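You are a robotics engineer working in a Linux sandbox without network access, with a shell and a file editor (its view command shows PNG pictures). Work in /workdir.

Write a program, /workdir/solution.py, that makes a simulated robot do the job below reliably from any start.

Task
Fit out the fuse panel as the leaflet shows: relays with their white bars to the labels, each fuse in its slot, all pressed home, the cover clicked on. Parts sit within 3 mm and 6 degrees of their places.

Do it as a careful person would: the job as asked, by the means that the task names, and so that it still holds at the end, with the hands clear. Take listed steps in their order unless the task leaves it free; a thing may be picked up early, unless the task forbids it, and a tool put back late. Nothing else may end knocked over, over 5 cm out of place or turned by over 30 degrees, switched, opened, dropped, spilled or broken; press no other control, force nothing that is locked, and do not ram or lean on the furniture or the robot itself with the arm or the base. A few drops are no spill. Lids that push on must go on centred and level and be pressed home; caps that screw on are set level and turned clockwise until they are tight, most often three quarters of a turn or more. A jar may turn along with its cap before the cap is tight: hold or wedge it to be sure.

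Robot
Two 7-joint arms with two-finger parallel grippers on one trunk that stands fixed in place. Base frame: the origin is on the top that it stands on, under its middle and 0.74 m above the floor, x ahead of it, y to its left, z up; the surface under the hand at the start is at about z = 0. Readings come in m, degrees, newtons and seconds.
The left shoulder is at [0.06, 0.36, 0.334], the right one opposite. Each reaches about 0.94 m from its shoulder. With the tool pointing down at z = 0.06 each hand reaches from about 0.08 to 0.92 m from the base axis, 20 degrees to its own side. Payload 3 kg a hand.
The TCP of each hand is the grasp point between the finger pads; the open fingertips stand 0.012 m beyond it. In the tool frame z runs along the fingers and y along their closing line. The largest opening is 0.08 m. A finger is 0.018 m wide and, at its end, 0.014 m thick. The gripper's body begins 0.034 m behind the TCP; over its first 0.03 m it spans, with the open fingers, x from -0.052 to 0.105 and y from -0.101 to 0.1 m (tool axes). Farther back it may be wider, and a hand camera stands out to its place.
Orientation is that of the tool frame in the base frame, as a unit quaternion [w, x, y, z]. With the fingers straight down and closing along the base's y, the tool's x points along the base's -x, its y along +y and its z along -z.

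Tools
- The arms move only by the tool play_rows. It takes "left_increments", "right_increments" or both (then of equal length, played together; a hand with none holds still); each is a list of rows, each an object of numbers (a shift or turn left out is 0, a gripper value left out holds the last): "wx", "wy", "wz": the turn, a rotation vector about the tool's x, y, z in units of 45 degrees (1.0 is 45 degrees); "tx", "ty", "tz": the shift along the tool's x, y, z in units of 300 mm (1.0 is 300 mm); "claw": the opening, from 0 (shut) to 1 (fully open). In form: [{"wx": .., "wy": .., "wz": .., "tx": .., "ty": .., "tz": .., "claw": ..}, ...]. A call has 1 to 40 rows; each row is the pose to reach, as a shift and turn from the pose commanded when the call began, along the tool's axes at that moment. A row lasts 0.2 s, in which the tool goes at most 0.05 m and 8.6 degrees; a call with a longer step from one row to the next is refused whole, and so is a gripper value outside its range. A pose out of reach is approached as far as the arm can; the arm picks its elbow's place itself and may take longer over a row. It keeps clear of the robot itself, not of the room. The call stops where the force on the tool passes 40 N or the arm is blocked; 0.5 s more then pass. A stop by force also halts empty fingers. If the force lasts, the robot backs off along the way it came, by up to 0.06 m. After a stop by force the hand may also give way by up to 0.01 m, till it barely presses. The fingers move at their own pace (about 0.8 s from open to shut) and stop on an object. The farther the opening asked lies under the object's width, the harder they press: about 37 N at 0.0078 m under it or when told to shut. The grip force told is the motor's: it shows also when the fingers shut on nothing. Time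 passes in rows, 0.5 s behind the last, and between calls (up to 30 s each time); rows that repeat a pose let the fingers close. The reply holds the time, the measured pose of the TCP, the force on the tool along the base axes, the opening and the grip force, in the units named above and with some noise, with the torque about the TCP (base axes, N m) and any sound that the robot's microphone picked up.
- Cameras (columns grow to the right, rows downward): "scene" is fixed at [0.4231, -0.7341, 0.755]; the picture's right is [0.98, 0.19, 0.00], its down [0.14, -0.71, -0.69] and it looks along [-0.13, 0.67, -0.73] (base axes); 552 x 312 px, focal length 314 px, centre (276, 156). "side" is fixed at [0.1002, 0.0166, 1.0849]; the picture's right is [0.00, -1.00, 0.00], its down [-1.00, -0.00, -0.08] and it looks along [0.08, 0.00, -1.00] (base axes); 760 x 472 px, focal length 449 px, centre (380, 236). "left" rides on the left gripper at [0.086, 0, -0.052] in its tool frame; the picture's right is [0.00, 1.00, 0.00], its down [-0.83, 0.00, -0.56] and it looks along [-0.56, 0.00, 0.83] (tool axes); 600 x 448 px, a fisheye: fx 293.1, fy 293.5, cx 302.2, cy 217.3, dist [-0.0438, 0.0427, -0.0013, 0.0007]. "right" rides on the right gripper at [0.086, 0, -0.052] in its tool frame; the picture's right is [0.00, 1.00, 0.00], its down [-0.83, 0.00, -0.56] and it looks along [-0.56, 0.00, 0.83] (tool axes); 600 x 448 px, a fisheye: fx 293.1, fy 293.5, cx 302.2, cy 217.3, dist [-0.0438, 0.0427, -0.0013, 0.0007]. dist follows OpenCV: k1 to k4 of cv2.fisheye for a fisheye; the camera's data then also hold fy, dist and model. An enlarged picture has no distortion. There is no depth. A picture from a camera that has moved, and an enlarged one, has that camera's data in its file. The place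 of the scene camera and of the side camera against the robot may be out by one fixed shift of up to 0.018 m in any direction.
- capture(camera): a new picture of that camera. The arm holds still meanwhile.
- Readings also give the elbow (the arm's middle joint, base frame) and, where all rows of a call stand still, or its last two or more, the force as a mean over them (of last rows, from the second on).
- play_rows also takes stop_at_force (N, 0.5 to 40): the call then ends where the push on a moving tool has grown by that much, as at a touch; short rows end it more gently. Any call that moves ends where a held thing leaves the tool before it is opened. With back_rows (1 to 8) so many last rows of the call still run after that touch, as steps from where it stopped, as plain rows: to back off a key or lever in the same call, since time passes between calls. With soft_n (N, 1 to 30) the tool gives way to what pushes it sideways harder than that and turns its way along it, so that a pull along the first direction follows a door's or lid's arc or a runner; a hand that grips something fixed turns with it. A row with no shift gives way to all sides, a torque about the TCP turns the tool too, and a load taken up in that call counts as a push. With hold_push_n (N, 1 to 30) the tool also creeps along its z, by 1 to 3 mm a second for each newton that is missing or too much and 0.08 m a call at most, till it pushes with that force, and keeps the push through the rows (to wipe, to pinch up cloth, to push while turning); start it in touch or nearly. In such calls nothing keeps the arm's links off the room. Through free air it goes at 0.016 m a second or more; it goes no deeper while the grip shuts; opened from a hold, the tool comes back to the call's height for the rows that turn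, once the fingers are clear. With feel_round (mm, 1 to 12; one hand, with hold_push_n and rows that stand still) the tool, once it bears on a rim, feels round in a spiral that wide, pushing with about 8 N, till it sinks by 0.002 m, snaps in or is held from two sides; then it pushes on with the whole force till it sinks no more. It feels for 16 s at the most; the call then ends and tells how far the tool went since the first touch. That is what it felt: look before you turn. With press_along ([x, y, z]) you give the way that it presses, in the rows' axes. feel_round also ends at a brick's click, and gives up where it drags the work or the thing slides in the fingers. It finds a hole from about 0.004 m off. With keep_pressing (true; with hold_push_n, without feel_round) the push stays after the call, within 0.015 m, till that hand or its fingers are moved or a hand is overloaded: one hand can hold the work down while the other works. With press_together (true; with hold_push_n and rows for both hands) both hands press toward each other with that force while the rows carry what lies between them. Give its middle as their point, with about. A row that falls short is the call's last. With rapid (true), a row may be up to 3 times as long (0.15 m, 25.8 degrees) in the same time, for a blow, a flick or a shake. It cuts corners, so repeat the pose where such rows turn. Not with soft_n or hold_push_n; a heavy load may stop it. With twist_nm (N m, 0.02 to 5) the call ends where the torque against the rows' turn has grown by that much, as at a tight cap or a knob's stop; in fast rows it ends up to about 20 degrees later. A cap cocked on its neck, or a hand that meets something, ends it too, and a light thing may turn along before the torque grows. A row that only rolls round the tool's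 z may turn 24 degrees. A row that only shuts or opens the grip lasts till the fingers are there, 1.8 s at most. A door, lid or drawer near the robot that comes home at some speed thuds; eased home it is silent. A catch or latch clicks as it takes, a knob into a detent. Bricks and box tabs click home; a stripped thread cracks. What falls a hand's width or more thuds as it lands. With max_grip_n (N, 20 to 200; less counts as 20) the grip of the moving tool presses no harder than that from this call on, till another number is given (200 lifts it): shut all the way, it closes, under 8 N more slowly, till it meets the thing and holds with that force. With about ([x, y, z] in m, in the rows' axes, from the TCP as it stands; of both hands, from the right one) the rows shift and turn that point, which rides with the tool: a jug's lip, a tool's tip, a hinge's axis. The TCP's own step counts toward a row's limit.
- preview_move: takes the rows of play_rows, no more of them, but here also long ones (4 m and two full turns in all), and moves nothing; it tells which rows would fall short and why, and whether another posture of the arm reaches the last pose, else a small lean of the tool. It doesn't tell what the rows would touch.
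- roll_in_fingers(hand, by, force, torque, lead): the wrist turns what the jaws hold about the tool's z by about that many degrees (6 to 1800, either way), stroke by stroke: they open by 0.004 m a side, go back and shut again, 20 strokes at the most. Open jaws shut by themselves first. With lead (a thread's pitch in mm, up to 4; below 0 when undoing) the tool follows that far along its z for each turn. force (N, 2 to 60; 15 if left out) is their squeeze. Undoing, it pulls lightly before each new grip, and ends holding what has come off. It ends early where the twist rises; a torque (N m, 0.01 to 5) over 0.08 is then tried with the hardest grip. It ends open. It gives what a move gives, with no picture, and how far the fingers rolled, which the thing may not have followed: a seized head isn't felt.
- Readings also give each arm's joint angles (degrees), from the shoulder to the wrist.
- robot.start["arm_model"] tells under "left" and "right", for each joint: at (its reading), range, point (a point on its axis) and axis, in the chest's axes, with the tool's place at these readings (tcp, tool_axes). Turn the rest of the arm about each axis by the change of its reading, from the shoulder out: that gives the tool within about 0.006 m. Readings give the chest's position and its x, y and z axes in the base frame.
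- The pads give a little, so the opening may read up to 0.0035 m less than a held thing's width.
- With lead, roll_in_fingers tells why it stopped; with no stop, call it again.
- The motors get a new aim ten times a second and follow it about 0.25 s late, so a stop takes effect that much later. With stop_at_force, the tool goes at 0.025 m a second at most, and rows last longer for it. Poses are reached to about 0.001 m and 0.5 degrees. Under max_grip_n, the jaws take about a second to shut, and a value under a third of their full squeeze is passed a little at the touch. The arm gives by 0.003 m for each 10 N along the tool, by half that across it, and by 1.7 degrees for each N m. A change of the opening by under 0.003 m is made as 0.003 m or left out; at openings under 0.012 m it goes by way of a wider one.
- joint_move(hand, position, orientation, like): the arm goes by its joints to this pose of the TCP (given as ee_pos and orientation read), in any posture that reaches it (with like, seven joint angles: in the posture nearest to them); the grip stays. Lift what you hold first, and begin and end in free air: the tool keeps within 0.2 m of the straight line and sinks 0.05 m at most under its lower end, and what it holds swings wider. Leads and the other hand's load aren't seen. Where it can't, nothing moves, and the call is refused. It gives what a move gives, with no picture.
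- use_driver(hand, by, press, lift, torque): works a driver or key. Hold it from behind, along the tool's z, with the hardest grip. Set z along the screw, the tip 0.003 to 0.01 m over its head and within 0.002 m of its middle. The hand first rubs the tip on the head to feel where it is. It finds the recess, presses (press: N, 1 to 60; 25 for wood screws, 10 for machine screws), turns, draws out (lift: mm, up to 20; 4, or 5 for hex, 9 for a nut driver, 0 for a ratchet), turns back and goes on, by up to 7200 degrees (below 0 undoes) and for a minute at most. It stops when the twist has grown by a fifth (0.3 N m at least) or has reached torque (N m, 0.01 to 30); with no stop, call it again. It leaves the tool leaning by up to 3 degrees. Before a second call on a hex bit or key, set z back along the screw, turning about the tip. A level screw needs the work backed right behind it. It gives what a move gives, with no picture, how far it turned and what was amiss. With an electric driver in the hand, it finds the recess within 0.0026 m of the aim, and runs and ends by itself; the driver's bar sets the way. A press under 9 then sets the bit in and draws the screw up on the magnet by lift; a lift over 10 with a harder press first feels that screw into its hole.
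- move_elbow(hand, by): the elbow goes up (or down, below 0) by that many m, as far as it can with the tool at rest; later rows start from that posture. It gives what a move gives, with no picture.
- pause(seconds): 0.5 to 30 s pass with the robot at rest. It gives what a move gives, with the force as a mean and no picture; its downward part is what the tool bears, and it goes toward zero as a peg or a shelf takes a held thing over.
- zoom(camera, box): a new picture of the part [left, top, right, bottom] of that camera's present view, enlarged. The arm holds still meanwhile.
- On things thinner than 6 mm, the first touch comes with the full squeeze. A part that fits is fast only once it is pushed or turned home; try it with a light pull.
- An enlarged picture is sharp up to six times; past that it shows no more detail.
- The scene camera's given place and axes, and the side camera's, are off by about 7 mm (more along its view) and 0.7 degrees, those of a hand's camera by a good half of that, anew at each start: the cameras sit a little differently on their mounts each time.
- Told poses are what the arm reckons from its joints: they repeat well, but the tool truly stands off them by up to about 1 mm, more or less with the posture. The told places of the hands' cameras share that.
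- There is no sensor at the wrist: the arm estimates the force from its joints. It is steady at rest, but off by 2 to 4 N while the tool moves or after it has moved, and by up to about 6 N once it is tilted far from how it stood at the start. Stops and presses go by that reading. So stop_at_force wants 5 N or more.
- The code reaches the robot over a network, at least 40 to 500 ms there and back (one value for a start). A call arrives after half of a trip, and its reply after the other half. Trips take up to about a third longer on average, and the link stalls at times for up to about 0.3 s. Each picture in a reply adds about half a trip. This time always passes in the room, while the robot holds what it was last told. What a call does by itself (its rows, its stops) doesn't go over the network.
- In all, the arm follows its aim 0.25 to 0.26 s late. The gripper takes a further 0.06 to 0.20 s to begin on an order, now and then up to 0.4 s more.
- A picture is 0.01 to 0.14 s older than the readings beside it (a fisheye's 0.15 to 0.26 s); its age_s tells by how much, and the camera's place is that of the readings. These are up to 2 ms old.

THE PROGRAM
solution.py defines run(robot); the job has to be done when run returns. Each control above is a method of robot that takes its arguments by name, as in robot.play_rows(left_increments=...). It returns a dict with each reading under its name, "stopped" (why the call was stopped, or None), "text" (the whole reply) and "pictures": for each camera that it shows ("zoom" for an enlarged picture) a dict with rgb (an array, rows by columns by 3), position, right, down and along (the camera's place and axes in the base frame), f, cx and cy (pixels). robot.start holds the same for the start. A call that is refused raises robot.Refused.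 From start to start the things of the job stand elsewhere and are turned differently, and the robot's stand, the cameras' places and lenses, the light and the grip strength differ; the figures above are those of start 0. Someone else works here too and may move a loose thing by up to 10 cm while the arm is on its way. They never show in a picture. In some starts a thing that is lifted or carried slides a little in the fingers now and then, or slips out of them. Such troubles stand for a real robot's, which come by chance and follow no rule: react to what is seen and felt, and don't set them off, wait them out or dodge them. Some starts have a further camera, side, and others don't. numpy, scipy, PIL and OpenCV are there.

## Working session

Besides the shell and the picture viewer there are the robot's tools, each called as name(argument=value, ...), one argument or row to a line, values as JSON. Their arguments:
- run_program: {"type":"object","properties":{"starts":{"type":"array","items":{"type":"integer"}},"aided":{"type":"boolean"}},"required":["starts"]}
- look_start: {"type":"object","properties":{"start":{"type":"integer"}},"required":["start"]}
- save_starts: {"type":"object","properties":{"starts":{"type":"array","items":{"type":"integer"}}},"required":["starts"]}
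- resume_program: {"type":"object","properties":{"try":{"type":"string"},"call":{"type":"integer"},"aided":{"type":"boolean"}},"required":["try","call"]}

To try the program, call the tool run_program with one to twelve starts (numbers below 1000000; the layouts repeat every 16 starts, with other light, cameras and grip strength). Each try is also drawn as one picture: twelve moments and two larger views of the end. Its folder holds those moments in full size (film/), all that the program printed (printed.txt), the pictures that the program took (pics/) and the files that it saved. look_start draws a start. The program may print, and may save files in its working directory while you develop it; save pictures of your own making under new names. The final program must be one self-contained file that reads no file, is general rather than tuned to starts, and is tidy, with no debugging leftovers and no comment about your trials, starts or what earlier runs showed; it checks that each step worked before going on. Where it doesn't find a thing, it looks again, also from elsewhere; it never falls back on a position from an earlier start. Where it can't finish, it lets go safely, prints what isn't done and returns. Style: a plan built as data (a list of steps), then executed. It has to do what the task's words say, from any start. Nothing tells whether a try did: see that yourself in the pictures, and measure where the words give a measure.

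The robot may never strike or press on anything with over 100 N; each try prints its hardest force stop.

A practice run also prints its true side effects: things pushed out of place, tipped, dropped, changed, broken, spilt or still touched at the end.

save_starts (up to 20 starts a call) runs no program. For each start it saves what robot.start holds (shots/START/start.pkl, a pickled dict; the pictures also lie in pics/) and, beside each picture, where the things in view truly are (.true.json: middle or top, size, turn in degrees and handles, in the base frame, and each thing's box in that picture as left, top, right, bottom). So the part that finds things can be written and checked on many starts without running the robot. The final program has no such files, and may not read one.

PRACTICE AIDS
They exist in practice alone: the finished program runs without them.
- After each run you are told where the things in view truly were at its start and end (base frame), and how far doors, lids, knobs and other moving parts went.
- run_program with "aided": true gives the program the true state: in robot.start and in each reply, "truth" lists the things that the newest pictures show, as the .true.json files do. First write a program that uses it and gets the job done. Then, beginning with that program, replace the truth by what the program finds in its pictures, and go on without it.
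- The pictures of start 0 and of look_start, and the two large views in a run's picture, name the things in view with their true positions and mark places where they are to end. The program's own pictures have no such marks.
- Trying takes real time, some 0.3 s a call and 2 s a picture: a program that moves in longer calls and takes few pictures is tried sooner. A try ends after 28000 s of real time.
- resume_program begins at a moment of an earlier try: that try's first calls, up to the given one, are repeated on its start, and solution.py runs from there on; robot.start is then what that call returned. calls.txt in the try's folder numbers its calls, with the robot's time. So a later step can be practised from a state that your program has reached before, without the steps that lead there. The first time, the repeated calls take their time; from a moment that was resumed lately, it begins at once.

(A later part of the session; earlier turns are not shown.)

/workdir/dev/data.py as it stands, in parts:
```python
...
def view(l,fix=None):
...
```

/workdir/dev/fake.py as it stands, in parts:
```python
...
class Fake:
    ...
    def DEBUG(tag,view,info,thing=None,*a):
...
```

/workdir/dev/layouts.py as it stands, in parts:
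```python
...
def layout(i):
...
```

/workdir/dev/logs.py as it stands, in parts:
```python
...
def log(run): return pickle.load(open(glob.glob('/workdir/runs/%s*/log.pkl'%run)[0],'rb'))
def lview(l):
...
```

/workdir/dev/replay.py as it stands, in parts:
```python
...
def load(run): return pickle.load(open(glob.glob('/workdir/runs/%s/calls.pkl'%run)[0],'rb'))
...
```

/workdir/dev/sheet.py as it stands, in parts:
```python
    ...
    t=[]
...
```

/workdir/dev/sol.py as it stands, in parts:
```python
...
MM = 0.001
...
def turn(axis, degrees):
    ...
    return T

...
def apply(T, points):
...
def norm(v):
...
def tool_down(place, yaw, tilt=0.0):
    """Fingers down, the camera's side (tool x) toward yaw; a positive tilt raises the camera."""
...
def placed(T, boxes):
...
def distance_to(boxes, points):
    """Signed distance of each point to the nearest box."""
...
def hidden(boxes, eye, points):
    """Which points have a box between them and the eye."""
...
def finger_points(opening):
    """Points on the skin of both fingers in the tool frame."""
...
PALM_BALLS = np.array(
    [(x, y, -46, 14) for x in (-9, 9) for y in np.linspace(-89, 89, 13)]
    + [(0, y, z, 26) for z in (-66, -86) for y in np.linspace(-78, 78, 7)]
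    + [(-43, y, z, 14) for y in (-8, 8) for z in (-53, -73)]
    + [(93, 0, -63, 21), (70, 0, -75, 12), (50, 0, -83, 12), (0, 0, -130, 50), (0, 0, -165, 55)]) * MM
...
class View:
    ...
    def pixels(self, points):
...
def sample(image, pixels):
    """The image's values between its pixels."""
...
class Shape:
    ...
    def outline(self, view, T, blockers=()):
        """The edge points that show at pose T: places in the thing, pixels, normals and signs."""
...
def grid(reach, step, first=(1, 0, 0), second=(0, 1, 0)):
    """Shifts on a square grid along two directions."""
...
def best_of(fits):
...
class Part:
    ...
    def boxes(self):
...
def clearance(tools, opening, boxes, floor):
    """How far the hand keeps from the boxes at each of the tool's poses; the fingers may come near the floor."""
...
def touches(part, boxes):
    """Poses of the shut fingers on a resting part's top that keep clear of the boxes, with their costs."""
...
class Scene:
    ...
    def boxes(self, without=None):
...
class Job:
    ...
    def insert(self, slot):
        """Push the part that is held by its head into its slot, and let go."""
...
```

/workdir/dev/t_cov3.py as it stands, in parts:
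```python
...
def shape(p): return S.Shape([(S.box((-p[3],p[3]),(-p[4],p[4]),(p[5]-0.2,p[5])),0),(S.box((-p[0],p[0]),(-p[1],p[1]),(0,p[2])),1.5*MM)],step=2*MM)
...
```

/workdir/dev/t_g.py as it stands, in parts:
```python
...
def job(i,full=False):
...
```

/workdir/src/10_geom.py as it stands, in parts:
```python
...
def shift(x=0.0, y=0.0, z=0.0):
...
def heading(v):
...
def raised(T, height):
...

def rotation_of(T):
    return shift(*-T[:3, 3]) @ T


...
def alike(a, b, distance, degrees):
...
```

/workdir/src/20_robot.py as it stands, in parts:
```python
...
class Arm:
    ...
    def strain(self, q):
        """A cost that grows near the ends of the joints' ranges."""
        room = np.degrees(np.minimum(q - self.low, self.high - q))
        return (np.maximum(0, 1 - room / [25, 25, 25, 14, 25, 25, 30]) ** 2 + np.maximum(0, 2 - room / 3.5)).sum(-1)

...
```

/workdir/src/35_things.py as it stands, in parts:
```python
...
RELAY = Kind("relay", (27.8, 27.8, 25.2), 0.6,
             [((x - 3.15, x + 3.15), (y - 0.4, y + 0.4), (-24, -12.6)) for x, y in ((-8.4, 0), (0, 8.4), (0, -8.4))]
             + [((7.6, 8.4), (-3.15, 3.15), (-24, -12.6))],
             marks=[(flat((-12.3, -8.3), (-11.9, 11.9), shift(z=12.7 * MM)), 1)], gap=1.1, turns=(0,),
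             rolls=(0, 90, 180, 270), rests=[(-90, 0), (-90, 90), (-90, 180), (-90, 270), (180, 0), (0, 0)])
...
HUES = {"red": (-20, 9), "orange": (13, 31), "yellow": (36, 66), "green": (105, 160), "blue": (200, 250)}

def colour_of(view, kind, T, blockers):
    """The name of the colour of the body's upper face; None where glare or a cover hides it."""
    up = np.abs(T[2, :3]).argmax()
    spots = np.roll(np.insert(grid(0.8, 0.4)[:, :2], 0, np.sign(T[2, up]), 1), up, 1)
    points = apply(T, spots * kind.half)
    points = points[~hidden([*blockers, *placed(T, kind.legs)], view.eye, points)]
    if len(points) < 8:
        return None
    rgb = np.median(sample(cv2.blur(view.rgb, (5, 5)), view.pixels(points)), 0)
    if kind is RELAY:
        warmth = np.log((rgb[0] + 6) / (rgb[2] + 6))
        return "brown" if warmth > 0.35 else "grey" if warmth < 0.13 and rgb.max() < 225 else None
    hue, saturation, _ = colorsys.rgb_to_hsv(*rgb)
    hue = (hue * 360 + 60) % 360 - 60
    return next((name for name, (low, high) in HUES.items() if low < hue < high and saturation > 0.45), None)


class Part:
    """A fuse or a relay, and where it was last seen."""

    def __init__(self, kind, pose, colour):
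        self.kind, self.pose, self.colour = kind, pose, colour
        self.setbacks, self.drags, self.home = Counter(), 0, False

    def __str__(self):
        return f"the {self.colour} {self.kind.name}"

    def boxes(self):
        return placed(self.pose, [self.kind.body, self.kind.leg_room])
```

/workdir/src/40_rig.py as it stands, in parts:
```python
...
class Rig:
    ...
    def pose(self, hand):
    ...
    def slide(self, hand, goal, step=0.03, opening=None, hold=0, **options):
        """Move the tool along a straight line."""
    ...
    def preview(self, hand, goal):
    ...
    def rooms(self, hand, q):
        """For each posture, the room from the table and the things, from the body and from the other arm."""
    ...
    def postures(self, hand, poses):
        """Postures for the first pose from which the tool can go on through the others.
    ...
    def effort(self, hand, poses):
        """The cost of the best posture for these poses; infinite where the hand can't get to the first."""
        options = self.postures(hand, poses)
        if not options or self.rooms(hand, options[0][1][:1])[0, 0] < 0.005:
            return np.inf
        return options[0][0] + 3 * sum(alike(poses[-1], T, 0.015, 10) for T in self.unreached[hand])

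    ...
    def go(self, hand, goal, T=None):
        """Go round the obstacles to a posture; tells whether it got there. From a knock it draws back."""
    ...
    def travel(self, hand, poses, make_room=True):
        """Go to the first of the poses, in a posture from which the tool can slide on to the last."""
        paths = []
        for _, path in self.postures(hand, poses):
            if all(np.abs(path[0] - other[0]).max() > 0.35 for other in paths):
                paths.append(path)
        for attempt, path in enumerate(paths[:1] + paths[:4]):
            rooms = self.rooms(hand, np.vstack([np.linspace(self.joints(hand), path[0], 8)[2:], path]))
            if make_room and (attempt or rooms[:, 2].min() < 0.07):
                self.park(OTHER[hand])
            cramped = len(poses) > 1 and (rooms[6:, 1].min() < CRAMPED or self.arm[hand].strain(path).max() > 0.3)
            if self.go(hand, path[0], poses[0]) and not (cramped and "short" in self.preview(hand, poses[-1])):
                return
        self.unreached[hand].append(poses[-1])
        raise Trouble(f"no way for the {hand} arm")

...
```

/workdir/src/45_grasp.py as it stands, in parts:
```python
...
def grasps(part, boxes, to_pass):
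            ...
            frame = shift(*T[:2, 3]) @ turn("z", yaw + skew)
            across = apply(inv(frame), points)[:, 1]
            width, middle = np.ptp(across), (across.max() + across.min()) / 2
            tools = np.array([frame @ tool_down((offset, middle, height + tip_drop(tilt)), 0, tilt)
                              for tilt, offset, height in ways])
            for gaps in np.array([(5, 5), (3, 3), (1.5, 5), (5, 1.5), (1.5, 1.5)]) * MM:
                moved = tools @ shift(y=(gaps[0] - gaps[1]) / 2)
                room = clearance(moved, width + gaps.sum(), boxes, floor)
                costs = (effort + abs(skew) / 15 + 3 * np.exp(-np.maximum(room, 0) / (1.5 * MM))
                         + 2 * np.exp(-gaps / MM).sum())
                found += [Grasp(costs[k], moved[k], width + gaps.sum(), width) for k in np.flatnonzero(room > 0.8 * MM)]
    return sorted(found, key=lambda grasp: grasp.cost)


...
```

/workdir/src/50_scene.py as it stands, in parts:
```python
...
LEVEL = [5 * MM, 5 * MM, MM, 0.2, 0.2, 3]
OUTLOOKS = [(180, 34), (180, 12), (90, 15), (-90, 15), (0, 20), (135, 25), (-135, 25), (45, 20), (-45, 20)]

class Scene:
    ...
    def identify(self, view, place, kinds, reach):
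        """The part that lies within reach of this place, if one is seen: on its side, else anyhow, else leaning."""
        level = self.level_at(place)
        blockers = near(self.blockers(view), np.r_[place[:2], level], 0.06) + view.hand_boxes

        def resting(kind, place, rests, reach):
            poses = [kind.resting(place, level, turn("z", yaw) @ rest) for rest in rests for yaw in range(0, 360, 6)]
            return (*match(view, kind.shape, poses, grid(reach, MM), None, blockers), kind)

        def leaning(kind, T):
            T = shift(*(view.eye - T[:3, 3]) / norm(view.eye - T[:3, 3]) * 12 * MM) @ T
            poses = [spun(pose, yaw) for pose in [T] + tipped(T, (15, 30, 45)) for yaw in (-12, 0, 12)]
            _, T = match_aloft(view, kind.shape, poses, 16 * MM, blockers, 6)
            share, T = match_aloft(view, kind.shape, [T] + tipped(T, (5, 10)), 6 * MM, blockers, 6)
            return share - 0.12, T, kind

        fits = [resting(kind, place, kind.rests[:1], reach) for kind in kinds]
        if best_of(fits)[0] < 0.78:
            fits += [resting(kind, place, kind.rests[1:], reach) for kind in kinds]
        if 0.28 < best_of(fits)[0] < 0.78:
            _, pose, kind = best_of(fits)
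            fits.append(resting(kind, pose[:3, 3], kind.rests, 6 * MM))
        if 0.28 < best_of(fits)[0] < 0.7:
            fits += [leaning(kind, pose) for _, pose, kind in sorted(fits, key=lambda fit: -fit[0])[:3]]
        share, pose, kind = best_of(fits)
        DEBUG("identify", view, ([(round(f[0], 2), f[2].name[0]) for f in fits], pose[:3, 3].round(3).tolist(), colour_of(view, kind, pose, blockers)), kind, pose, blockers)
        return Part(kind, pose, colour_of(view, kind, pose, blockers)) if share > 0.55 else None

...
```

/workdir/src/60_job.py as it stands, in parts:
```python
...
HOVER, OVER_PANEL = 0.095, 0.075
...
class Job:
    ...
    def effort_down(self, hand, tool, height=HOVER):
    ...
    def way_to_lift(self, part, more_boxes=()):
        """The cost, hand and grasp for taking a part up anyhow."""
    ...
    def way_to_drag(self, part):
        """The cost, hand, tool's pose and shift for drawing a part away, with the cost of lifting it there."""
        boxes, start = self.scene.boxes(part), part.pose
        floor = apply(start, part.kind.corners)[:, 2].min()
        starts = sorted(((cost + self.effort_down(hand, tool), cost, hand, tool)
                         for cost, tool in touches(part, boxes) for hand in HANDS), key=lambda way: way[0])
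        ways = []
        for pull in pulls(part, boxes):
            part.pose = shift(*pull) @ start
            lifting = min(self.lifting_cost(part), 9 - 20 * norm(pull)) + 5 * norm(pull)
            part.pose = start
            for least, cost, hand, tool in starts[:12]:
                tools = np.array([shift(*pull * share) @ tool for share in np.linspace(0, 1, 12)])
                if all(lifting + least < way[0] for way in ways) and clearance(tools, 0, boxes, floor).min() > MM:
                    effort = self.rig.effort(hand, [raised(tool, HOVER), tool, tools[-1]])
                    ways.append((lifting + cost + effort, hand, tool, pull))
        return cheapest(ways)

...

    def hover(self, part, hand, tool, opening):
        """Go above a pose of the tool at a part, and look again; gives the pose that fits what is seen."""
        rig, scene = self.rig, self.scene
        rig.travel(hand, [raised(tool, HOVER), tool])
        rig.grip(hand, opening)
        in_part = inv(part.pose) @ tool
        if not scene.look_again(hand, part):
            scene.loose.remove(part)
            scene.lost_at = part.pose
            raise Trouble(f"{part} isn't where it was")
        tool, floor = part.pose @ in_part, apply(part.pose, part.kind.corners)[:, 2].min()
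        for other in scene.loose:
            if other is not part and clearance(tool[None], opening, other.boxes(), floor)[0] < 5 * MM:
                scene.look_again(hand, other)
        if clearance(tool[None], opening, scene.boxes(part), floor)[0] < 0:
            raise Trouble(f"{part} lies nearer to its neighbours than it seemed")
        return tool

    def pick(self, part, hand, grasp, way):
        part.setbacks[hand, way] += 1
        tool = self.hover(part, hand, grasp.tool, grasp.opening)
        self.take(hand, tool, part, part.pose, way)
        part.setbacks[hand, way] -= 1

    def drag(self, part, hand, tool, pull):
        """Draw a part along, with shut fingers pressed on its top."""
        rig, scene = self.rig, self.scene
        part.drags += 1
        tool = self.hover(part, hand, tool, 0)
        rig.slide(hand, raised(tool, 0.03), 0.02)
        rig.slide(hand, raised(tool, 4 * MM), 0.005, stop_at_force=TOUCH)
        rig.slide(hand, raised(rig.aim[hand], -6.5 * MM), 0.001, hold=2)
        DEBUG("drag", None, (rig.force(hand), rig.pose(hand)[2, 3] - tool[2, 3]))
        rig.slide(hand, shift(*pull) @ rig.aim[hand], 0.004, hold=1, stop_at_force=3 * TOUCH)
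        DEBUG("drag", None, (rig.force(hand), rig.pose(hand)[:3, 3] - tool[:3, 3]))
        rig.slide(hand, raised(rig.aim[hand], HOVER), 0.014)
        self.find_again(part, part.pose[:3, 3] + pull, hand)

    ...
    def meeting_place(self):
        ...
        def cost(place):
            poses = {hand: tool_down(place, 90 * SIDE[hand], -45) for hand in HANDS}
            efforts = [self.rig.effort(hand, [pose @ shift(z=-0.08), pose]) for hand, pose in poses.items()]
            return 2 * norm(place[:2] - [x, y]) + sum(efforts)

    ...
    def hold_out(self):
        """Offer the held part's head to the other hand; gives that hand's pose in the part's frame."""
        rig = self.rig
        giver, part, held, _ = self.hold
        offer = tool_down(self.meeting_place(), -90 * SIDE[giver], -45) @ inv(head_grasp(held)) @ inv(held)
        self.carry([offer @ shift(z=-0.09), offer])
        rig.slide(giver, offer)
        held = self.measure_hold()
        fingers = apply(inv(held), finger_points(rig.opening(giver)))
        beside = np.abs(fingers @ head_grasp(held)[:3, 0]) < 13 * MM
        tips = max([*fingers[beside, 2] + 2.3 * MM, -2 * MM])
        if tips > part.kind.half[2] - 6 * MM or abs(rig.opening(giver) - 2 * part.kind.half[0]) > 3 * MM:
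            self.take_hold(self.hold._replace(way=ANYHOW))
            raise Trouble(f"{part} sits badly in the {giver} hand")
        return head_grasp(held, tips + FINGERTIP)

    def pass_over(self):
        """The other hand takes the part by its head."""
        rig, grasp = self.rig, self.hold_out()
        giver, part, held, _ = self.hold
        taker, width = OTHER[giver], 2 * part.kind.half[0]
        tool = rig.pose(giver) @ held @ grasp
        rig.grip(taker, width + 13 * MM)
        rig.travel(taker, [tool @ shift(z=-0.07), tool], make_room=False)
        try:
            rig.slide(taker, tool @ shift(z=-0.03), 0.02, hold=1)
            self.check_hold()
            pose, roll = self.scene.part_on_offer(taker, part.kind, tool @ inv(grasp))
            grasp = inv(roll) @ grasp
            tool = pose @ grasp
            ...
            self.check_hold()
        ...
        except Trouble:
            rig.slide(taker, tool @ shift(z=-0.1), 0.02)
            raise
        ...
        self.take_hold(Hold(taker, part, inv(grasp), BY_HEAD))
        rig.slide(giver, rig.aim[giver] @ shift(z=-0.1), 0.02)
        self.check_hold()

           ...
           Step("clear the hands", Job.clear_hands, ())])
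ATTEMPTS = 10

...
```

```bash
cd /workdir && sed -n '213,216p;234,260p' runs/021_start49/log.txt | cut -c1-250; python3 -c "
import pickle
C,S=pickle.load(open('runs/021_start49/calls.pkl','rb'))
for k in range(578,585): print(k,C[k][0],{a:b for a,b in C[k][1].items() if a not in ('like',)},C[k][2][:420].replace('\n',' | '))
print(C[565][2])
"; sed -n '32,36p' runs/021_start49/log.txt | cut -c1-250; cat dev/trouble.py dev/logs.py
```

```text
1160.4 c578 direct (the cov er, left, 1.794, 30, 0.1118)
1167.0 c582 #98 cover ((0.9481), [0.24 -0.32 0.04], [3.62 1.18 -0.32 -0.02 0.01 0.38])
1170.8 c584   play_rows left hand out of reach, approached as far as the arm can: row 1 (row 1: the arm is stretched; short by 0.005 m and 0.0 degrees)
1172.9 c585 trouble put the cover on: the fingers were stopped short of the cover
1207.9 c611 direct (the cov er, left, 1.898, 0, 0.1761)
1214.2 c614   preview_move left hand would fall short: row 1 (row 1: the arm would meet the robot's body; short by 0.062 m and 0.0 degrees; no clear posture reaches the last pose from here; it does with the tool turned by [2.0, 15.0, 0.0] degrees 
1215.3 c616   preview_move left hand would fall short: row 1 (row 1: the arm would meet the robot's body; short by 0.062 m and 0.0 degrees; no clear posture reaches the last pose from here; it does with the tool turned by [2.0, 15.0, 0.0] degrees 
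1219.7 c619   preview_move left hand would fall short: row 1 (row 1: the arm would meet the robot's body; short by 0.061 m and 0.0 degrees; no clear posture reaches the last pose from here; it does with the tool turned by [2.0, 15.0, 0.0] degrees 
1219.7 c619 refused joint_move was refused: it found no way there; nothing moved
1222.2 c621 refused joint_move was refused: it found no way there; nothing moved
1223.5 c622 refused joint_move was refused: it found no way there; nothing moved
1223.5 c622 refused joint_move was refused: it found no way there; nothing moved
1227.4 c625   preview_move left hand would fall short: row 1 (row 1: the arm would meet the robot's body; short by 0.062 m and 0.0 degrees; no clear posture reaches the last pose from here; it does with the tool turned by [2.0, 15.0, 0.0] degrees 
1227.4 c625 trouble put the cover on: no way for the left arm
1227.4 c625 direct (the cov er, left, 2.075, -25, 0.1156)
1233.2 c629 #99 cover ((0.9224), [0.24 -0.32 0.04], [0.45 0.40 -0.02 -0.00 -0.03 0.02])
1238.4 c632 picked (left, 0.0177)
1245.2 c636 #100 in_hand ((0.6894, 0.7117), [5.90 -0.49 1.44 0.40 0.22 0.13])
1245.2 c636 #101 cover_panel (0.666, [0.89 -1.21 -0.10 0.11 0.80 -0.10])
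1248.9 c638 #102 in_hand ((0.8311), [-0.15 0.34 -0.23 0.02 -0.21 -0.10])
1248.9 c638 #103 cover_panel (0.6211, [1.06 -0.86 -0.12 0.00 0.46 -0.09])
1254.7 c641 entry ([0.13 -0.49], 0.003369, [-2.60 -1.60 5.00], None)
1257.2 c642   play_rows heard: snap
1257.2 c642 push ([-5.50 -8.00 21.90], 0.001131, 1, None)
1274.7 c652 #104 cover ((0.8887), [0.31 -0.07 0.07], [-7.16 -1.06 -0.41 -0.02 -0.00 0.17])
1274.7 c652 step clear the hands
578 joint_move {'hand': 'left', 'position': [0.23434897072155322, -0.3169526360119648, 0.1545091804413939], 'orientation': [-0.23237710605763806, 0.4266154472587006, 0.8665818475893353, 0.11417548847800109]} t: 1165.7 | left_ee_pos: [0.2352, -0.3168, 0.1552] | left_orientation: [-0.232, 0.426, 0.867, 0.115] | left_ft_force: [0.2, -1.3, 0.8] | left_moment: [0.07, 0.05, 0.09] | left_opening: 0.0421 | left_grip_force: 0.1 | left_joint angles: [75.0, 74.4, -12.2, 22.8, 21.3, 111.8, 19.2] | left_elbow: [0.161, 0.0499, 0.3409] | right_ee_pos: [0.2726, -0.7607, 0.4561] | right_orientation: [0.003, -0.255, 0.967, -0.007] | right_ft_force: [-0.9, -0.1
579 preview_move {} every row is in reach
580 play_rows {} t: 1167.0 | left_ee_pos: [0.235, -0.3168, 0.1553] | left_orientation: [-0.232, 0.426, 0.867, 0.115] | left_ft_force: [0.1, -1.3, 0.9] | left_mean force: [0.16, -1.38, 0.9] | left_moment: [0.07, 0.04, 0.09] | left_opening: 0.0382 | left_grip_force: 0.0 | left_joint angles: [75.0, 74.4, -12.2, 22.9, 21.3, 111.8, 19.2] | left_elbow: [0.161, 0.0499, 0.3409] | right_ee_pos: [0.2727, -0.7607, 0.4561] | right_orientation: [0.003, -0.255, 0.967, 
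581 capture {'camera': 'left'} taken
582 play_rows {} t: 1169.2 | left_ee_pos: [0.2368, -0.3169, 0.0808] | left_orientation: [-0.232, 0.422, 0.869, 0.113] | left_ft_force: [0.0, 0.1, -0.1] | left_moment: [0.0, 0.36, 0.0] | left_opening: 0.0382 | left_grip_force: 0.1 | left_joint angles: [70.5, 74.8, 5.1, 32.7, 5.5, 100.6, 20.9] | left_elbow: [0.1619, 0.0499, 0.3379] | right_ee_pos: [0.2725, -0.7608, 0.4561] | right_orientation: [0.003, -0.255, 0.967, -0.007] | right_ft_force: [-0.9, 0.1, 1.2
583 play_rows {'stop_at_force': 7} t: 1170.8 | left_ee_pos: [0.2364, -0.317, 0.0789] | left_orientation: [-0.232, 0.422, 0.869, 0.114] | left_ft_force: [0.3, -0.3, 0.2] | left_moment: [-0.01, 0.31, 0.13] | left_opening: 0.0382 | left_grip_force: 0.0 | left_joint angles: [70.6, 75.5, 5.1, 31.7, 5.6, 101.0, 20.9] | left_elbow: [0.162, 0.05, 0.334] | left hand out of reach, approached as far as the arm can: row 1 (row 1: the arm is stretched; short by 0.005 m and 0.0 degr
584 play_rows {} t: 1172.9 | left_ee_pos: [0.2373, -0.3177, 0.1547] | left_orientation: [-0.231, 0.426, 0.867, 0.113] | left_ft_force: [0.5, -1.2, 0.7] | left_moment: [-0.09, 0.14, -0.03] | left_opening: 0.0382 | left_grip_force: 0.1 | left_joint angles: [70.4, 72.4, 6.1, 26.3, 4.9, 109.2, 21.9] | left_elbow: [0.1609, 0.05, 0.3513] | right_ee_pos: [0.2727, -0.7607, 0.4561] | right_orientation: [0.003, -0.255, 0.967, -0.007] | right_ft_force: [-0.8, 0.0, 1
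left hand would fall short: row 1 (row 1: the arm would meet the robot's body; short by 0.056 m and 0.0 degrees; no clear posture reaches the last pose from here; it does with the tool turned by [-9.0, 11.0, 4.0] degrees about the base axes)
 231.1 c91 restage (the yellow fuse, left, 2.714, 2.653)
 239.5 c94 #22 hover (0.9214, [0.24 0.26 -0.31 -0.30 -0.09 -0.32])
 246.0 c97 picked (left, 0)
 248.1 c98 trouble clear the panel's edge: the yellow fuse is not in the left hand
 251.2 c101 #23 identify (((0.96, f)), (0.391, 0.078, 0.005), yellow)
"""python3 trouble.py BATCH PATTERN [back] [cols] [size]: sheet of the debug pictures just before matching troubles"""
import sys,glob,re,cv2
from sheet import sheet
b,pat=sys.argv[1:3]; back=int(sys.argv[3]) if len(sys.argv)>3 else 1
ims=[];lab=[]
for d in sorted(glob.glob('/workdir/runs/%s_start*'%b),key=lambda r:int(r.split('start')[-1])):
    last=[]
    for l in open(d+'/log.txt'):
        m=re.search(r'#(\d+) (\w+) (.*)',l)
        if m: last.append(m)
        if ' trouble ' in l and re.search(pat,l):
            print(d.split('start')[-1],l.strip()[:120])
            for m in last[-back:]:
                print('      ',m.group(0)[:150])
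                ims.append(cv2.imread('%s/d%03d_%s.jpg'%(d,int(m.group(1)),m.group(2)))[...,::-1]); lab.append('%s #%s %s'%(d.split('start')[-1],m.group(1),m.group(2)))
sheet(ims[:30],'/workdir/v/a.png',int(sys.argv[4]) if len(sys.argv)>4 else 5,int(sys.argv[5]) if len(sys.argv)>5 else 380,lab)
import sys,cv2,glob,pickle,json,numpy as np; sys.path.insert(0,'/workdir/dev')
import sol as S
from sheet import sheet
from data import draw, edge_offsets
MM=0.001
def log(run): return pickle.load(open(glob.glob('/workdir/runs/%s*/log.pkl'%run)[0],'rb'))
def lview(l):
    v=S.View({**l['data'],'rgb':cv2.imdecode(l['png'],1)},l['camera']); v.tool=l['tool']; v.hand=l['hand']; v.hand_boxes=l['hand_boxes']; return v
def f6(T): return np.round(S.untwist(T)*np.repeat([1000,57.3],3),2)
```

```bash
cd /workdir && cat > dev/t_col2.py <<'E'
import sys,glob,pickle,colorsys,re,numpy as np,cv2,itertools
from logs import *
from layouts import layout
def faces(view,kind,T,blockers):
    out=[]; im=cv2.blur(view.rgb,(5,5))
    for axis,side in sorted(itertools.product(range(3),(1,-1)),key=lambda f:-f[1]*T[2,f[0]]):
        spots=np.roll(np.insert(S.grid(0.8,0.4)[:,:2],0,side,1),axis,1); points=S.apply(T,spots*kind.half)
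        way=view.eye-points.mean(0)
        c=side*T[:3,axis]@way/S.norm(way)
        if c<0.15: continue
        points=points[~S.hidden([*blockers,*S.placed(T,kind.legs)],view.eye,points)]
        if len(points)>=8: out.append((round(side*T[2,axis]),c,np.median(S.sample(im,view.pixels(points)),0)))
    return out
rows=[]
for d in sorted(glob.glob('/workdir/runs/0[12][0-9]_start*/log.pkl')):
    if d.split('/')[-2][:3] not in ('013','021'): continue
    st=int(d.split('start')[-1].split('/')[0]); L=layout(st%16)
    for l in pickle.load(open(d,'rb')):
        if l['tag'] not in('identify','hover') or l['kind'] not in('fuse','relay'): continue
        t=min(L['parts'],key=lambda t:S.norm(np.array(t['centre'][:2])-l['pose'][:2,3]))
        if S.norm(np.array(t['centre'][:2])-l['pose'][:2,3])>0.012 or l['kind'] not in t['name']: continue
        k=S.FUSE if l['kind']=='fuse' else S.RELAY
        for up,c,rgb in faces(lview(l),k,l['pose'],l['blockers']): rows.append((t['name'],up,c,rgb,st))
pickle.dump(rows,open('/tmp/col.pkl','wb'))
for n in sorted({r[0] for r in rows}):
    for up in (1,0):
        R=[r for r in rows if r[0]==n and r[1]==up and r[2]>0.2]; rgb=np.array([r[3] for r in R])
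        if 'relay' in n: v=np.log((rgb[:,0]+6)/(rgb[:,2]+6)); w=rgb.max(1)
        else:
            h=np.array([colorsys.rgb_to_hsv(*c) for c in rgb]); v=(h[:,0]*360+60)%360-60; w=h[:,1]
        print(n,up,len(R),np.percentile(v,[0,3,50,97,100]).round(2),np.percentile(w,[0,3,50,97,100]).round(2))
E
cd dev && OMP_NUM_THREADS=1 python3 t_col2.py
```

```text
blue fuse 1 55 [  0.     0.   222.65 230.45 232.62] [0.   0.   0.74 0.82 0.82]
blue fuse 0 37 [ 13.55 221.41 228.75 253.14 254.4 ] [0.26 0.28 0.52 0.75 0.75]
brown relay 1 31 [0.28 0.31 0.68 0.95 0.96] [101.  108.2 143.  232.7 239. ]
brown relay 0 17 [0.77 0.78 0.92 1.06 1.06] [39.   39.48 78.5  95.6  98.  ]
green fuse 1 51 [ 98.18 104.64 131.09 167.86 184.62] [0.04 0.05 0.65 0.73 0.74]
green fuse 0 35 [ 70.91  78.72 112.5  129.22 134.55] [0.21 0.22 0.43 0.57 0.61]
grey relay 1 61 [-0.14 -0.14 -0.04  0.08  0.09] [ 99.  106.8 149.  221.6 254. ]
grey relay 0 43 [-0.11 -0.1   0.08  0.41  0.54] [ 19.    25.56  64.5  129.48 136.  ]
orange fuse 1 25 [ 6.96 16.15 21.68 30.61 40.  ] [0.02 0.19 0.78 0.89 0.92]
orange fuse 0 13 [10.77 11.64 17.92 20.84 20.87] [0.61 0.61 0.84 0.94 0.95]
red fuse 1 28 [-12.77  -7.98   0.16   2.68   8.82] [0.14 0.14 0.76 0.83 0.84]
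red fuse 0 16 [-1.52 -1.15  4.02  7.99  8.82] [0.49 0.5  0.73 0.88 0.88]
yellow fuse 1 58 [41.61 43.51 51.03 64.23 75.  ] [0.05 0.16 0.76 0.96 0.97]
yellow fuse 0 43 [34.55 35.78 40.75 46.78 47.57] [0.41 0.55 0.85 0.99 0.99]
```

```bash
cd /workdir && python3 - <<'E'
import re
def sub(f,a,b,n=1):
    s=open(f).read(); assert s.count(a)>=1,(f,a); open(f,'w').write(s.replace(a,b) if n==0 else s.replace(a,b,n))
s=open('src/35_things.py').read()
a=s.index('def colour_of'); b=s.index('class Part:')
s=s[:a]+'''def colour_name(kind, rgb, is_side):
    """The name of a face's colour, or None. A side mirrors the table and so looks warmer."""
    if kind is RELAY:
        warmth = np.log((rgb[0] + 6) / (rgb[2] + 6)) - 0.3 * is_side
        return "brown" if warmth > 0.35 else "grey" if warmth < 0.13 and rgb[0] < 230 else None
    hue, saturation, _ = colorsys.rgb_to_hsv(*rgb)
    hue = (hue * 360 + 60) % 360 - 60
    return next((name for name, (low, high) in HUES.items() if low < hue < high and saturation > 0.45), None)


def colour_of(view, kind, T, blockers):
    """A part's colour by its upper face, or by a side where glare hides it; None if no face tells."""
    blurred, to_eye = cv2.blur(view.rgb, (5, 5)), view.eye - T[:3, 3]
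    for axis, sign in sorted(itertools.product(range(3), (1, -1)), key=lambda face: -face[1] * T[2, face[0]]):
        points = apply(T, np.roll(np.insert(grid(0.8, 0.4)[:, :2], 0, sign, 1), axis, 1) * kind.half)
        points = points[~hidden([*blockers, *placed(T, kind.legs)], view.eye, points)]
        if len(points) >= 8 and sign * T[:3, axis] @ to_eye > 0.25 * norm(to_eye):
            name = colour_name(kind, np.median(sample(blurred, view.pixels(points)), 0), sign * T[2, axis] < 0.6)
            if name is not None:
                return name
    return None


'''+s[b:]
open('src/35_things.py','w').write(s)
f='src/50_scene.py'
sub(f,'''OUTLOOKS = [(180, 34), (180, 12), (90, 15), (-90, 15), (0, 20), (135, 25), (-135, 25), (45, 20), (-45, 20)]''',
'''OUTLOOKS = [(180, 34), (180, 12), (90, 15), (-90, 15), (0, 20), (135, 25), (-135, 25), (45, 20), (-45, 20),
            (0, 2), (35, 2), (-35, 2)]''')
sub(f,'''        share, pose, kind = best_of(fits)
        DEBUG("identify"''','''        share, pose, kind = best_of(fits)
        in_sight, in_all = (len(kind.shape.outline(view, pose, boxes)[0]) for boxes in (blockers, ()))
        DEBUG("identify"''')
sub(f,'''        return Part(kind, pose, colour_of(view, kind, pose, blockers)) if share > 0.55 else None''',
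'''        if share < 0.55 or in_sight < 0.45 * in_all:
            return None
        return Part(kind, pose, colour_of(view, kind, pose, blockers))''')
sub(f,'''pose[:3, 3].round(3).tolist(), colour_of''','''pose[:3, 3].round(3).tolist(), in_sight, in_all, colour_of''')
f='src/45_grasp.py'
sub(f,'abs(skew) / 15 + 3','(skew / 15) ** 2 + 3')
f='src/20_robot.py'
sub(f,'''        """A cost that grows near the ends of the joints' ranges."""
        room = np.degrees(np.minimum(q - self.low, self.high - q))
        return (np.maximum(0, 1 - room / [25, 25, 25, 14, 25, 25, 30]) ** 2 + np.maximum(0, 2 - room / 3.5)).sum(-1)''',
'''        """A cost that grows near the ends of the joints' ranges, and as the elbow stretches."""
        room = np.degrees(np.minimum(q - self.low, self.high - q))
        ends = np.maximum(0, 1 - room / [25, 25, 25, 14, 25, 25, 30]) ** 2 + np.maximum(0, 2 - room / 3.5)
        return ends.sum(-1) + np.maximum(0, 2 - np.degrees(q[..., 3]) / 25) ** 2 * 3''')
f='src/40_rig.py'
sub(f,'''            if self.go(hand, path[0], poses[0]) and not (cramped and "short" in self.preview(hand, poses[-1])):
                return
''','''            if self.go(hand, path[0], poses[0]):
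                outlook = self.preview(hand, poses[-1]) if cramped else ""
                if "short" not in outlook:
                    return
                if "no clear posture" in outlook and (attempt or "other arm" not in outlook):
                    break
''')
f='src/60_job.py'
sub(f,'ATTEMPTS = 10','ATTEMPTS = 20')
E
grep -n "HOVER" src/60_job.py | cut -c1-160; sed -n 1,200p dev/fake.py
```

```text
10:HOVER, OVER_PANEL = 0.095, 0.075
84:    def effort_down(self, hand, tool, height=HOVER):
107:            rig.slide(hand, raised(tool, HOVER), 0.014)
167:                    effort = self.rig.effort(hand, [raised(tool, HOVER), tool, tools[-1]])
176:        rig.travel(hand, [raised(tool, HOVER), tool])
208:        rig.slide(hand, raised(rig.aim[hand], HOVER), 0.014)
245:        self.carry([raised(tool, HOVER), tool])
252:            rig.slide(hand, raised(tool, HOVER), 0.02)
503:        rig.travel(hand, [raised(scene.cover @ grip, HOVER), scene.cover @ grip])
560:            rig.slide(hand, raised(tool, HOVER), 0.02)
"""Kinematic stand-in: runs the job's planning on a layout's true poses."""
import sys,pickle,time,traceback; sys.path.insert(0,'/workdir/dev')
import numpy as np, sol as S
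from world import world
from layouts import layout
from scipy.spatial.transform import Rotation
MM=0.001
class Refused(Exception): pass
class Fake:
    Refused=Refused
    def __init__(s,i):
        s.start=pickle.load(open(f'/workdir/shots/{i}/start.pkl','rb')); chest=np.array(s.start['chest position'])
        s.arm={h:S.Arm(s.start['arm_model'][h],chest) for h in S.HANDS}
        s.q={h:np.radians(s.start[h+'_joint angles']) for h in S.HANDS}; s.open={h:0.08 for h in S.HANDS}
        s.T={h:s.arm[h].chain(s.q[h][None])[2][0] for h in S.HANDS}; s.n=0; s.nj=0; s.short=0
    def reply(s,text=''):
        r={'stopped':None,'text':text}; s.n+=1
        for h in S.HANDS:
            r[h+'_ee_pos']=s.T[h][:3,3].tolist(); r[h+'_orientation']=np.roll(Rotation.from_matrix(s.T[h][:3,:3]).as_quat(),1).tolist()
            r[h+'_joint angles']=np.degrees(s.q[h]).tolist(); r[h+'_opening']=s.open[h]; r[h+'_ft_force']=[0,0,0]
        return r
    def joint_move(s,hand,position,orientation,like):
        T=S.shift(*position); T[:3,:3]=Rotation.from_quat(np.roll(orientation,-1)).as_matrix(); s.T[hand]=T; s.q[hand]=np.radians(like); s.nj+=1; return s.reply()
    def preview_move(s,**k): return s.reply('every row is in reach')
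    def pause(s,**k): return s.reply()
    def play_rows(s,**k):
        for h in S.HANDS:
            rows=k.get(h+'_increments')
            if not rows: continue
            T0=s.T[h]; prev=np.zeros(6)
            for j,r in enumerate(rows):
                v=np.array([r[a] for a in('tx','ty','tz','wx','wy','wz')])*([0.3]*3+[np.pi/4]*3)
                assert S.norm(v[:3]-prev[:3])<0.05 and S.norm(v[3:]-prev[3:])<np.radians(8.6); prev=v
                if j%4==0 or j==len(rows)-1: q,ok=s.arm[h].solve(T0@S.twist(v),s.q[h][None],80); s.q[h]=q[0]
            if not ok[0]: s.short+=1; s.out.append('SHORT:%s:%s:%s'%(h,'>'.join(f.name for f in traceback.extract_stack()[-6:-4]),np.degrees(s.q[h]).round().astype(int).tolist()))
            s.T[h]=T0@S.twist(v)
            if 'claw' in r: s.open[h]=r['claw']*0.08 or s.width()
        return s.reply('snap')
def play(i,verbose=False):
    parts,fixed,full,P,H=world(i); L=layout(i); R=Fake(i); out=R.out=[]; J=[None]
    def DEBUG(tag,view,info,thing=None,*a):
        if tag=='step': J[0]=thing
        if tag in('restage','direct'): out.append(f"{'R' if tag=='restage' else ''}{info[0][4:7]}{info[0].split()[2][0]}{info[1][0].upper()}{info[2]:.1f}"+(f'@{info[3]:.0f}' if 'cov' in info[0] else f'({S.norm(info[3])*100:.0f}cm,vs{info[4] or 99:.1f})' if 'DRA' in info[0] else ''))
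        if tag=='trouble':
            out.append('!!'+info); pickle.dump((R.q,R.T),open(f'/tmp/fake{i}.pkl','wb'))
            if verbose: raise SystemExit
    S.DEBUG=DEBUG
    R.width=lambda: 0.0283 if len(J[0].scene.seated)<11 else 0.0175
    def survey(self):
        sc=self.scene; sc.panel=P; sc.holder=H; c=L['cover']; sc.cover=S.shift(*c['centre'][:2],0.043)@S.turn('z',c['yaw'])
        n=len(S.PANEL_BOXES)+len(S.HOLDER.boxes)+2; sc.surroundings=S.placed(S.shift(*P[:2,3]),S.ROOM_ROUND_PANEL)+fixed[n:n+2]; sc.loose=parts
        for kind,colour in sc.missing(): sc.loose.append(S.Part(kind,kind.resting(H[:3,3]+[0.15,0.16,0],0,kind.rests[0]),colour))
        for h in S.HANDS: self.rig.park(h)
    S.PLAN[1]=S.PLAN[1]._replace(action=survey)
    S.Rig.look=lambda *a:None
    S.Scene.look_again=lambda *a:True
    S.Scene.part_in_hand=lambda s,h,k,held:held
    S.Scene.part_on_offer=lambda s,h,k,pose:(pose,np.eye(4))
    S.Scene.slot_seen=lambda s,h,slot,c:s.panel@slot
    S.Scene.height_in_slot=lambda *a:0
    S.Scene.cover_near=lambda s,v,T:T
    S.Scene.close_ups=lambda s,*a:iter([None])
    S.Scene.cover_over_panel=lambda s,h,held:(held,s.panel)
    if not hasattr(S.Job,'_let'):
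        S.Job._let=S.Job.let_go
        def let(self): self.scene.last=self.rig.pose(self.hold.hand)@self.hold.pose; S.Job._let(self)
        S.Job.let_go=let
        S.Job._drag=S.Job.drag
        def drag(self,part,hand,tool,pull): self.scene.last=S.shift(*pull)@part.pose; S.Job._drag(self,part,hand,tool,pull)
        S.Job.drag=drag
    def identify(s,view,place,kinds,reach):
        T=s.last; k=kinds[0]; return S.Part(k,k.resting(T[:3,3],s.level_at(T[:3,3]),S.turn('z',S.heading(T[:3,2])-90)@k.rests[0]),None)
    S.Scene.identify=identify
    t0=time.time(); S.print=lambda *a:None
    try: S.run(R)
    except SystemExit: pass
    print(i,' '.join(out),'| calls',R.n,'jm',R.nj,'short',R.short,'%.0fs'%(time.time()-t0),flush=True)
    return J[0]
if __name__=='__main__':
    for i in eval(sys.argv[1]): play(i)
```

```bash
cd /workdir && python3 - <<'E'
def sub(f,a,b,n=1):
    s=open(f).read(); assert s.count(a)>=1,(f,a); open(f,'w').write(s.replace(a,b) if n==0 else s.replace(a,b,n))
sub('src/10_geom.py','''def rotation_of(T):''','''def backed(tool, distance):
    return tool @ shift(z=-distance)


def rotation_of(T):''')
f='src/40_rig.py'
sub(f,'''3 * sum(alike(poses[-1], T, 0.015, 10) for T in self.unreached[hand])''','''3 * sum(any(alike(pose, T, 0.015, 10) for pose in poses) for T in self.unreached[hand])''')
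f='src/60_job.py'
sub(f,'''        starts = sorted(((cost + self.effort_down(hand, tool), cost, hand, tool)''','''        starts = sorted(((cost + self.rig.effort(hand, [backed(tool, HOVER), tool]), cost, hand, tool)''')
sub(f,'''                tools = np.array([shift(*pull * share) @ tool for share in np.linspace(0, 1, 12)])
                if all(lifting + least < way[0] for way in ways) and clearance(tools, 0, boxes, floor).min() > MM:
                    effort = self.rig.effort(hand, [raised(tool, HOVER), tool, tools[-1]])
                    ways.append((lifting + cost + effort, hand, tool, pull))
''','''                path = [backed(tool, HOVER), tool, shift(*pull) @ tool, shift(*pull) @ backed(tool, HOVER)]
                tools = np.vstack([np.linspace(a, b, 12) for a, b in zip(path, path[1:])])
                if all(lifting + least < way[0] for way in ways) and clearance(tools, 0, boxes, floor).min() > MM:
                    ways.append((lifting + cost + self.rig.effort(hand, path), hand, tool, pull))
''')
sub(f,'''    def hover(self, part, hand, tool, opening):
        """Go above a pose of the tool at a part, and look again; gives the pose that fits what is seen."""
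        rig, scene = self.rig, self.scene
        rig.travel(hand, [raised(tool, HOVER), tool])''','''    def hover(self, part, hand, above, tool, opening):
        """Go above a pose of the tool at a part, and look again; gives the pose that fits what is seen."""
        rig, scene = self.rig, self.scene
        rig.travel(hand, [above, tool])''')
sub(f,'self.hover(part, hand, grasp.tool, grasp.opening)','self.hover(part, hand, raised(grasp.tool, HOVER), grasp.tool, grasp.opening)')
sub(f,'''        tool = self.hover(part, hand, tool, 0)
        rig.slide(hand, raised(tool, 0.03), 0.02)
''','''        tool = self.hover(part, hand, backed(tool, HOVER), tool, 0)
        rig.slide(hand, backed(raised(tool, 4 * MM), 0.03), 0.02)
''')
sub(f,'''        rig.slide(hand, raised(rig.aim[hand], HOVER), 0.014)
        self.find_again''','''        rig.slide(hand, backed(rig.aim[hand], HOVER), 0.014)
        self.find_again''')
sub(f,'pose @ shift(z=-0.08)','backed(pose, 0.08)')
sub(f,'offer @ shift(z=-0.09)','backed(offer, 0.09)')
sub(f,'tool @ shift(z=-0.07)','backed(tool, 0.07)')
sub(f,'tool @ shift(z=-0.03)','backed(tool, 0.03)')
sub(f,'tool @ shift(z=-0.1)','backed(tool, 0.1)')
sub(f,'rig.aim[giver] @ shift(z=-0.1)','backed(rig.aim[giver], 0.1)')
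E
python3 dev/build.py && cat > dev/t_g4.py <<'E'
from t_g import *
J=job(12); 
for col in ('yellow','green'):
  p=[p for p in J.scene.loose if p.colour==col and p.pose[0,3]<0.25][0]; print(p.pose[:3,3])
  for cost,tool in S.touches(p,J.scene.boxes(p)):
    out=[]
    for h in S.HANDS:
        o=J.rig.postures(h,[S.backed(tool,S.HOVER),tool])
        if o: out.append((h,'%.1f'%o[0][0],J.rig.rooms(h,o[0][1])[:,1].round(3).tolist(),np.degrees(o[0][1][-1]).round().astype(int).tolist()))
    if out: print('%.2f yaw %.0f tilt %.0f'%(cost,S.heading(tool[:3,0]),np.degrees(np.arcsin(tool[2,0]))),out)
  print(J.way_to_lift(p), J.way_to_drag(p))
E
cd dev && OMP_NUM_THREADS=1 python3 t_g4.py | cut -c1-260
```

```text
[ 0.17750376 -0.40081977  0.0045    ]
0.97 yaw -150 tilt 15 [('left', '5.4', [-0.006, -0.014], [64, 65, 22, 68, -7, 45, 108]), ('right', '6.5', [-0.006, -0.014], [11, 22, 6, 167, 134, -8, -147])]
0.86 yaw -0 tilt -15 [('left', '3.9', [0.018, -0.006], [55, 80, 48, 52, -36, 65, -92]), ('right', '5.4', [-0.004, -0.006], [6, 25, -31, 163, -145, -11, -59])]
1.19 yaw 30 tilt -15 [('left', '4.7', [0.011, -0.014], [51, 73, 44, 67, -36, 50, -60]), ('right', '6.3', [-0.018, -0.014], [26, 24, -43, 167, -135, -8, -92])]
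1.22 yaw -60 tilt -15 [('right', '6.4', [0.01, -0.014], [-41, 23, -6, 165, -142, -9, -25])]
0.86 yaw -30 tilt -15 [('right', '5.5', [0.004, -0.006], [-14, 24, -23, 164, -140, -12, -46])]
0.84 yaw -150 tilt 30 [('left', '5.3', [0.014, -0.018], [58, 66, 27, 71, 8, 40, 93])]
(np.float64(6.937058251736245), 'left', Grasp(cost=np.float64(2.216309117849916), tool=array([[ 9.44576800e-01, -2.59737690e-01, -2.00775997e-01,
         1.77384671e-01],
       [-2.54061798e-01, -9.65679208e-01,  5.40025023e-02,
        -4.01262544e-01],
       [-2.07911691e-01,  1.22464680e-16, -9.78147601e-01,
         1.70569985e-02],
       [ 0.00000000e+00,  0.00000000e+00,  0.00000000e+00,
         1.00000000e+00]]), opening=np.float64(0.044364064990223655), width=np.float64(0.03436406499022365))) (np.float64(12.469975962883531), 'left', array([[ 8.36516304e-01,  5.00000000e-01, -2.24143868e-01,
         1.81833890e-01],
       [ 4.82962913e-01, -8.66025404e-01, -1.29409523e-01,
        -3.98319772e-01],
       [-2.58819045e-01,  1.22464680e-16, -9.65925826e-01,
         2.28557766e-02],
       [ 0.00000000e+00,  0.00000000e+00,  0.00000000e+00,
         1.00000000e+00]]), array([ 0.025     , -0.04330127,  0.        ]))
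[ 0.18417575 -0.30550121  0.0045    ]
0.03 yaw 0 tilt 0 [('left', '3.9', [-0.009, -0.009], [79, 48, 1, 94, -1, 37, -100])]
0.08 yaw 30 tilt 0 [('left', '4.2', [-0.011, -0.011], [78, 48, 1, 94, -2, 37, -70])]
0.54 yaw 60 tilt 0 [('left', '4.4', [-0.005, -0.013], [81, 49, -2, 94, 2, 38, -42])]
0.70 yaw 150 tilt 15 [('left', '4.3', [0.005, -0.014], [65, 54, 15, 84, -2, 54, 47]), ('right', '6.0', [-0.015, -0.014], [-23, 25, 45, 166, 135, -8, -84])]
0.81 yaw -120 tilt 15 [('left', '4.3', [0.001, -0.011], [33, 64, 49, 98, -59, 35, -192]), ('right', '6.0', [0.001, -0.011], [35, 23, 15, 164, 134, -12, -144])]
0.86 yaw -0 tilt -15 [('left', '1.9', [0.027, 0.004], [74, 50, 3, 91, 18, 45, -117])]
0.39 yaw 30 tilt -15 [('left', '1.8', [0.029, 0.004], [78, 47, 0, 97, 26, 34, -94])]
0.41 yaw 60 tilt -15 [('left', '3.4', [0.025, -0.009], [77, 46, 3, 103, 22, 22, -61]), ('right', '5.0', [-0.002, -0.009], [63, 26, -40, 164, -138, -11, -79])]
0.86 yaw -30 tilt -15 [('left', '4.3', [0.008, -0.014], [64, 54, 17, 83, -3, 54, -133]), ('right', '5.9', [0.008, -0.014], [-9, 22, -4, 167, -130, -8, -33])]
1.30 yaw 150 tilt 30 [('left', '4.9', [0.022, -0.016], [72, 60, 3, 69, 19, 74, 35])]
0.77 yaw -120 tilt 30 [('left', '3.2', [0.025, -0.007], [86, 46, -6, 102, 73, 23, 75])]
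1.74 yaw -120 tilt 42 [('left', '3.2', [0.057, -0.007], [63, 47, 18, 102, 84, 17, 52]), ('right', '3.3', [0.052, -0.007], [120, -62, -114, 166, -78, 89, 36])]
(np.float64(3.4225669348475884), 'left', Grasp(cost=np.float64(1.333544593336154), tool=array([[ 6.91751433e-01,  7.07007977e-01, -1.47036306e-01,
         1.84499923e-01],
       [ 6.91558156e-01, -7.07205572e-01, -1.46995224e-01,
        -3.05825466e-01],
       [-2.07911691e-01,  1.22464680e-16, -9.78147601e-01,
         1.50569985e-02],
       [ 0.00000000e+00,  0.00000000e+00,  0.00000000e+00,
         1.00000000e+00]]), opening=np.float64(0.044364064990223655), width=np.float64(0.03436406499022365))) (np.float64(3.7780622107854938), 'left', array([[ 8.36516304e-01,  5.00000000e-01, -2.24143868e-01,
         1.84175754e-01],
       [ 4.82962913e-01, -8.66025404e-01, -1.29409523e-01,
        -3.05501207e-01],
       [-2.58819045e-01,  1.22464680e-16, -9.65925826e-01,
         2.28557766e-02],
       [ 0.00000000e+00,  0.00000000e+00,  0.00000000e+00,
         1.00000000e+00]]), array([0.01767767, 0.01767767, 0.        ]))
```

```bash
cd /workdir && cat > dev/t_g5.py <<'E'
from t_g import *
import itertools
MM=0.001
J=job(12); col=sys.argv[1]
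p=[p for p in J.scene.loose if p.colour==col and p.pose[0,3]<0.25][0]; boxes=J.scene.boxes(p); top=0.009
C=[]
for op,side in ((0,0),(0.08,1),(0.08,-1)):
  pts=S.finger_points(op)
  for yaw,tilt,roll in itertools.product(range(0,360,10),range(-45,50,7),(0,-12,12,-24,24)):
    R=S.tool_down((0,0,0),yaw,tilt)@S.turn('x',roll); P=S.apply(R,pts); own=P if side==0 else P[pts[:,1]*side>0]
    low=own[own[:,2]<own[:,2].min()+0.3*MM].mean(0)
    if P[:,2].min()<low[2]-5*MM: continue
    T=S.shift(*(np.r_[p.pose[:2,3],top]-low))@R
    c=S.clearance(T[None],op,boxes,0)[0]
    if c<1.5*MM: continue
    feet=(S.distance_to(S.ARM_FEET,S.apply(T,S.PALM_BALLS[:,:3]))-S.PALM_BALLS[:,3]).min()
    if feet>0.016: C.append((op,side,yaw,tilt,roll,c,feet,T))
print(len(C))
out=[]
for op,side,yaw,tilt,roll,c,feet,T in C:
    for h in S.HANDS:
        J.rig.read[h+'_opening']=op
        o=J.rig.postures(h,[S.backed(T,0.06),T])
        if o: out.append((o[0][0],h,op,side,yaw,tilt,roll,round(c*1000),round(feet*1000),J.rig.rooms(h,o[0][1])[:,1].round(3).tolist(),np.degrees(o[0][1][-1]).round().astype(int).tolist()))
out.sort(key=lambda o:o[0])
for op in (0,0.08):
  for h in S.HANDS:
    for flat in (1,0):
      for o in [o for o in out if o[2]==op and o[1]==h and (o[6]==0)==flat][:4]: print('%.1f'%o[0],*o[1:])
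E
cd dev && OMP_NUM_THREADS=1 python3 t_g5.py yellow | cut -c1-200
```

```text
65
5.1 right 0 0 210 25 -24 3 25 [-0.003, -0.007] [51, -65, -114, 172, -81, 82, 8]
2.7 left 0.08 1 330 -10 0 11 25 [0.016, 0.001] [53, 69, 39, 67, -34, 63, -119]
2.9 left 0.08 1 330 -3 0 11 19 [0.003, -0.001] [51, 68, 41, 73, -43, 57, -112]
2.9 left 0.08 1 210 25 0 4 23 [0.03, 0.003] [70, 78, 13, 41, 14, 56, 95]
3.0 left 0.08 1 320 -10 0 4 19 [0.016, -0.001] [54, 71, 40, 62, -35, 66, -129]
2.1 left 0.08 1 200 32 12 4 28 [0.025, 0.007] [65, 72, 20, 57, 20, 41, 79]
2.3 left 0.08 1 190 32 12 4 30 [0.021, 0.007] [67, 77, 19, 45, 19, 52, 73]
2.4 left 0.08 -1 350 -24 -24 2 31 [0.03, 0.005] [55, 76, 40, 59, -10, 42, -115]
2.4 left 0.08 -1 0 -24 -24 2 31 [0.028, 0.005] [54, 73, 38, 65, -10, 33, -105]
2.8 right 0.08 -1 10 -10 0 3 22 [0.017, 0.001] [-8, 20, 1, 166, 136, -5, 27]
2.9 right 0.08 1 200 18 0 12 24 [0.023, 0.002] [22, 31, -50, 161, -135, -15, 88]
3.0 right 0.08 1 210 18 0 11 18 [0.018, -0.002] [26, 31, -50, 161, -136, -13, 84]
3.1 right 0.08 1 190 18 0 5 25 [0.013, 0.003] [-24, 26, 17, 162, 130, -17, -147]
2.5 right 0.08 1 330 -17 12 9 28 [0.022, 0.004] [-41, 24, 3, 163, -142, -14, -44]
2.6 right 0.08 -1 10 -17 -12 6 23 [0.024, 0.003] [22, 25, -14, 164, 141, -10, 36]
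2.7 right 0.08 1 320 -17 12 3 20 [0.021, 0.0] [-52, 25, 11, 163, -144, -12, -36]
2.8 right 0.08 1 340 -17 12 9 26 [0.018, 0.004] [-29, 24, -5, 163, -140, -15, -53]
```

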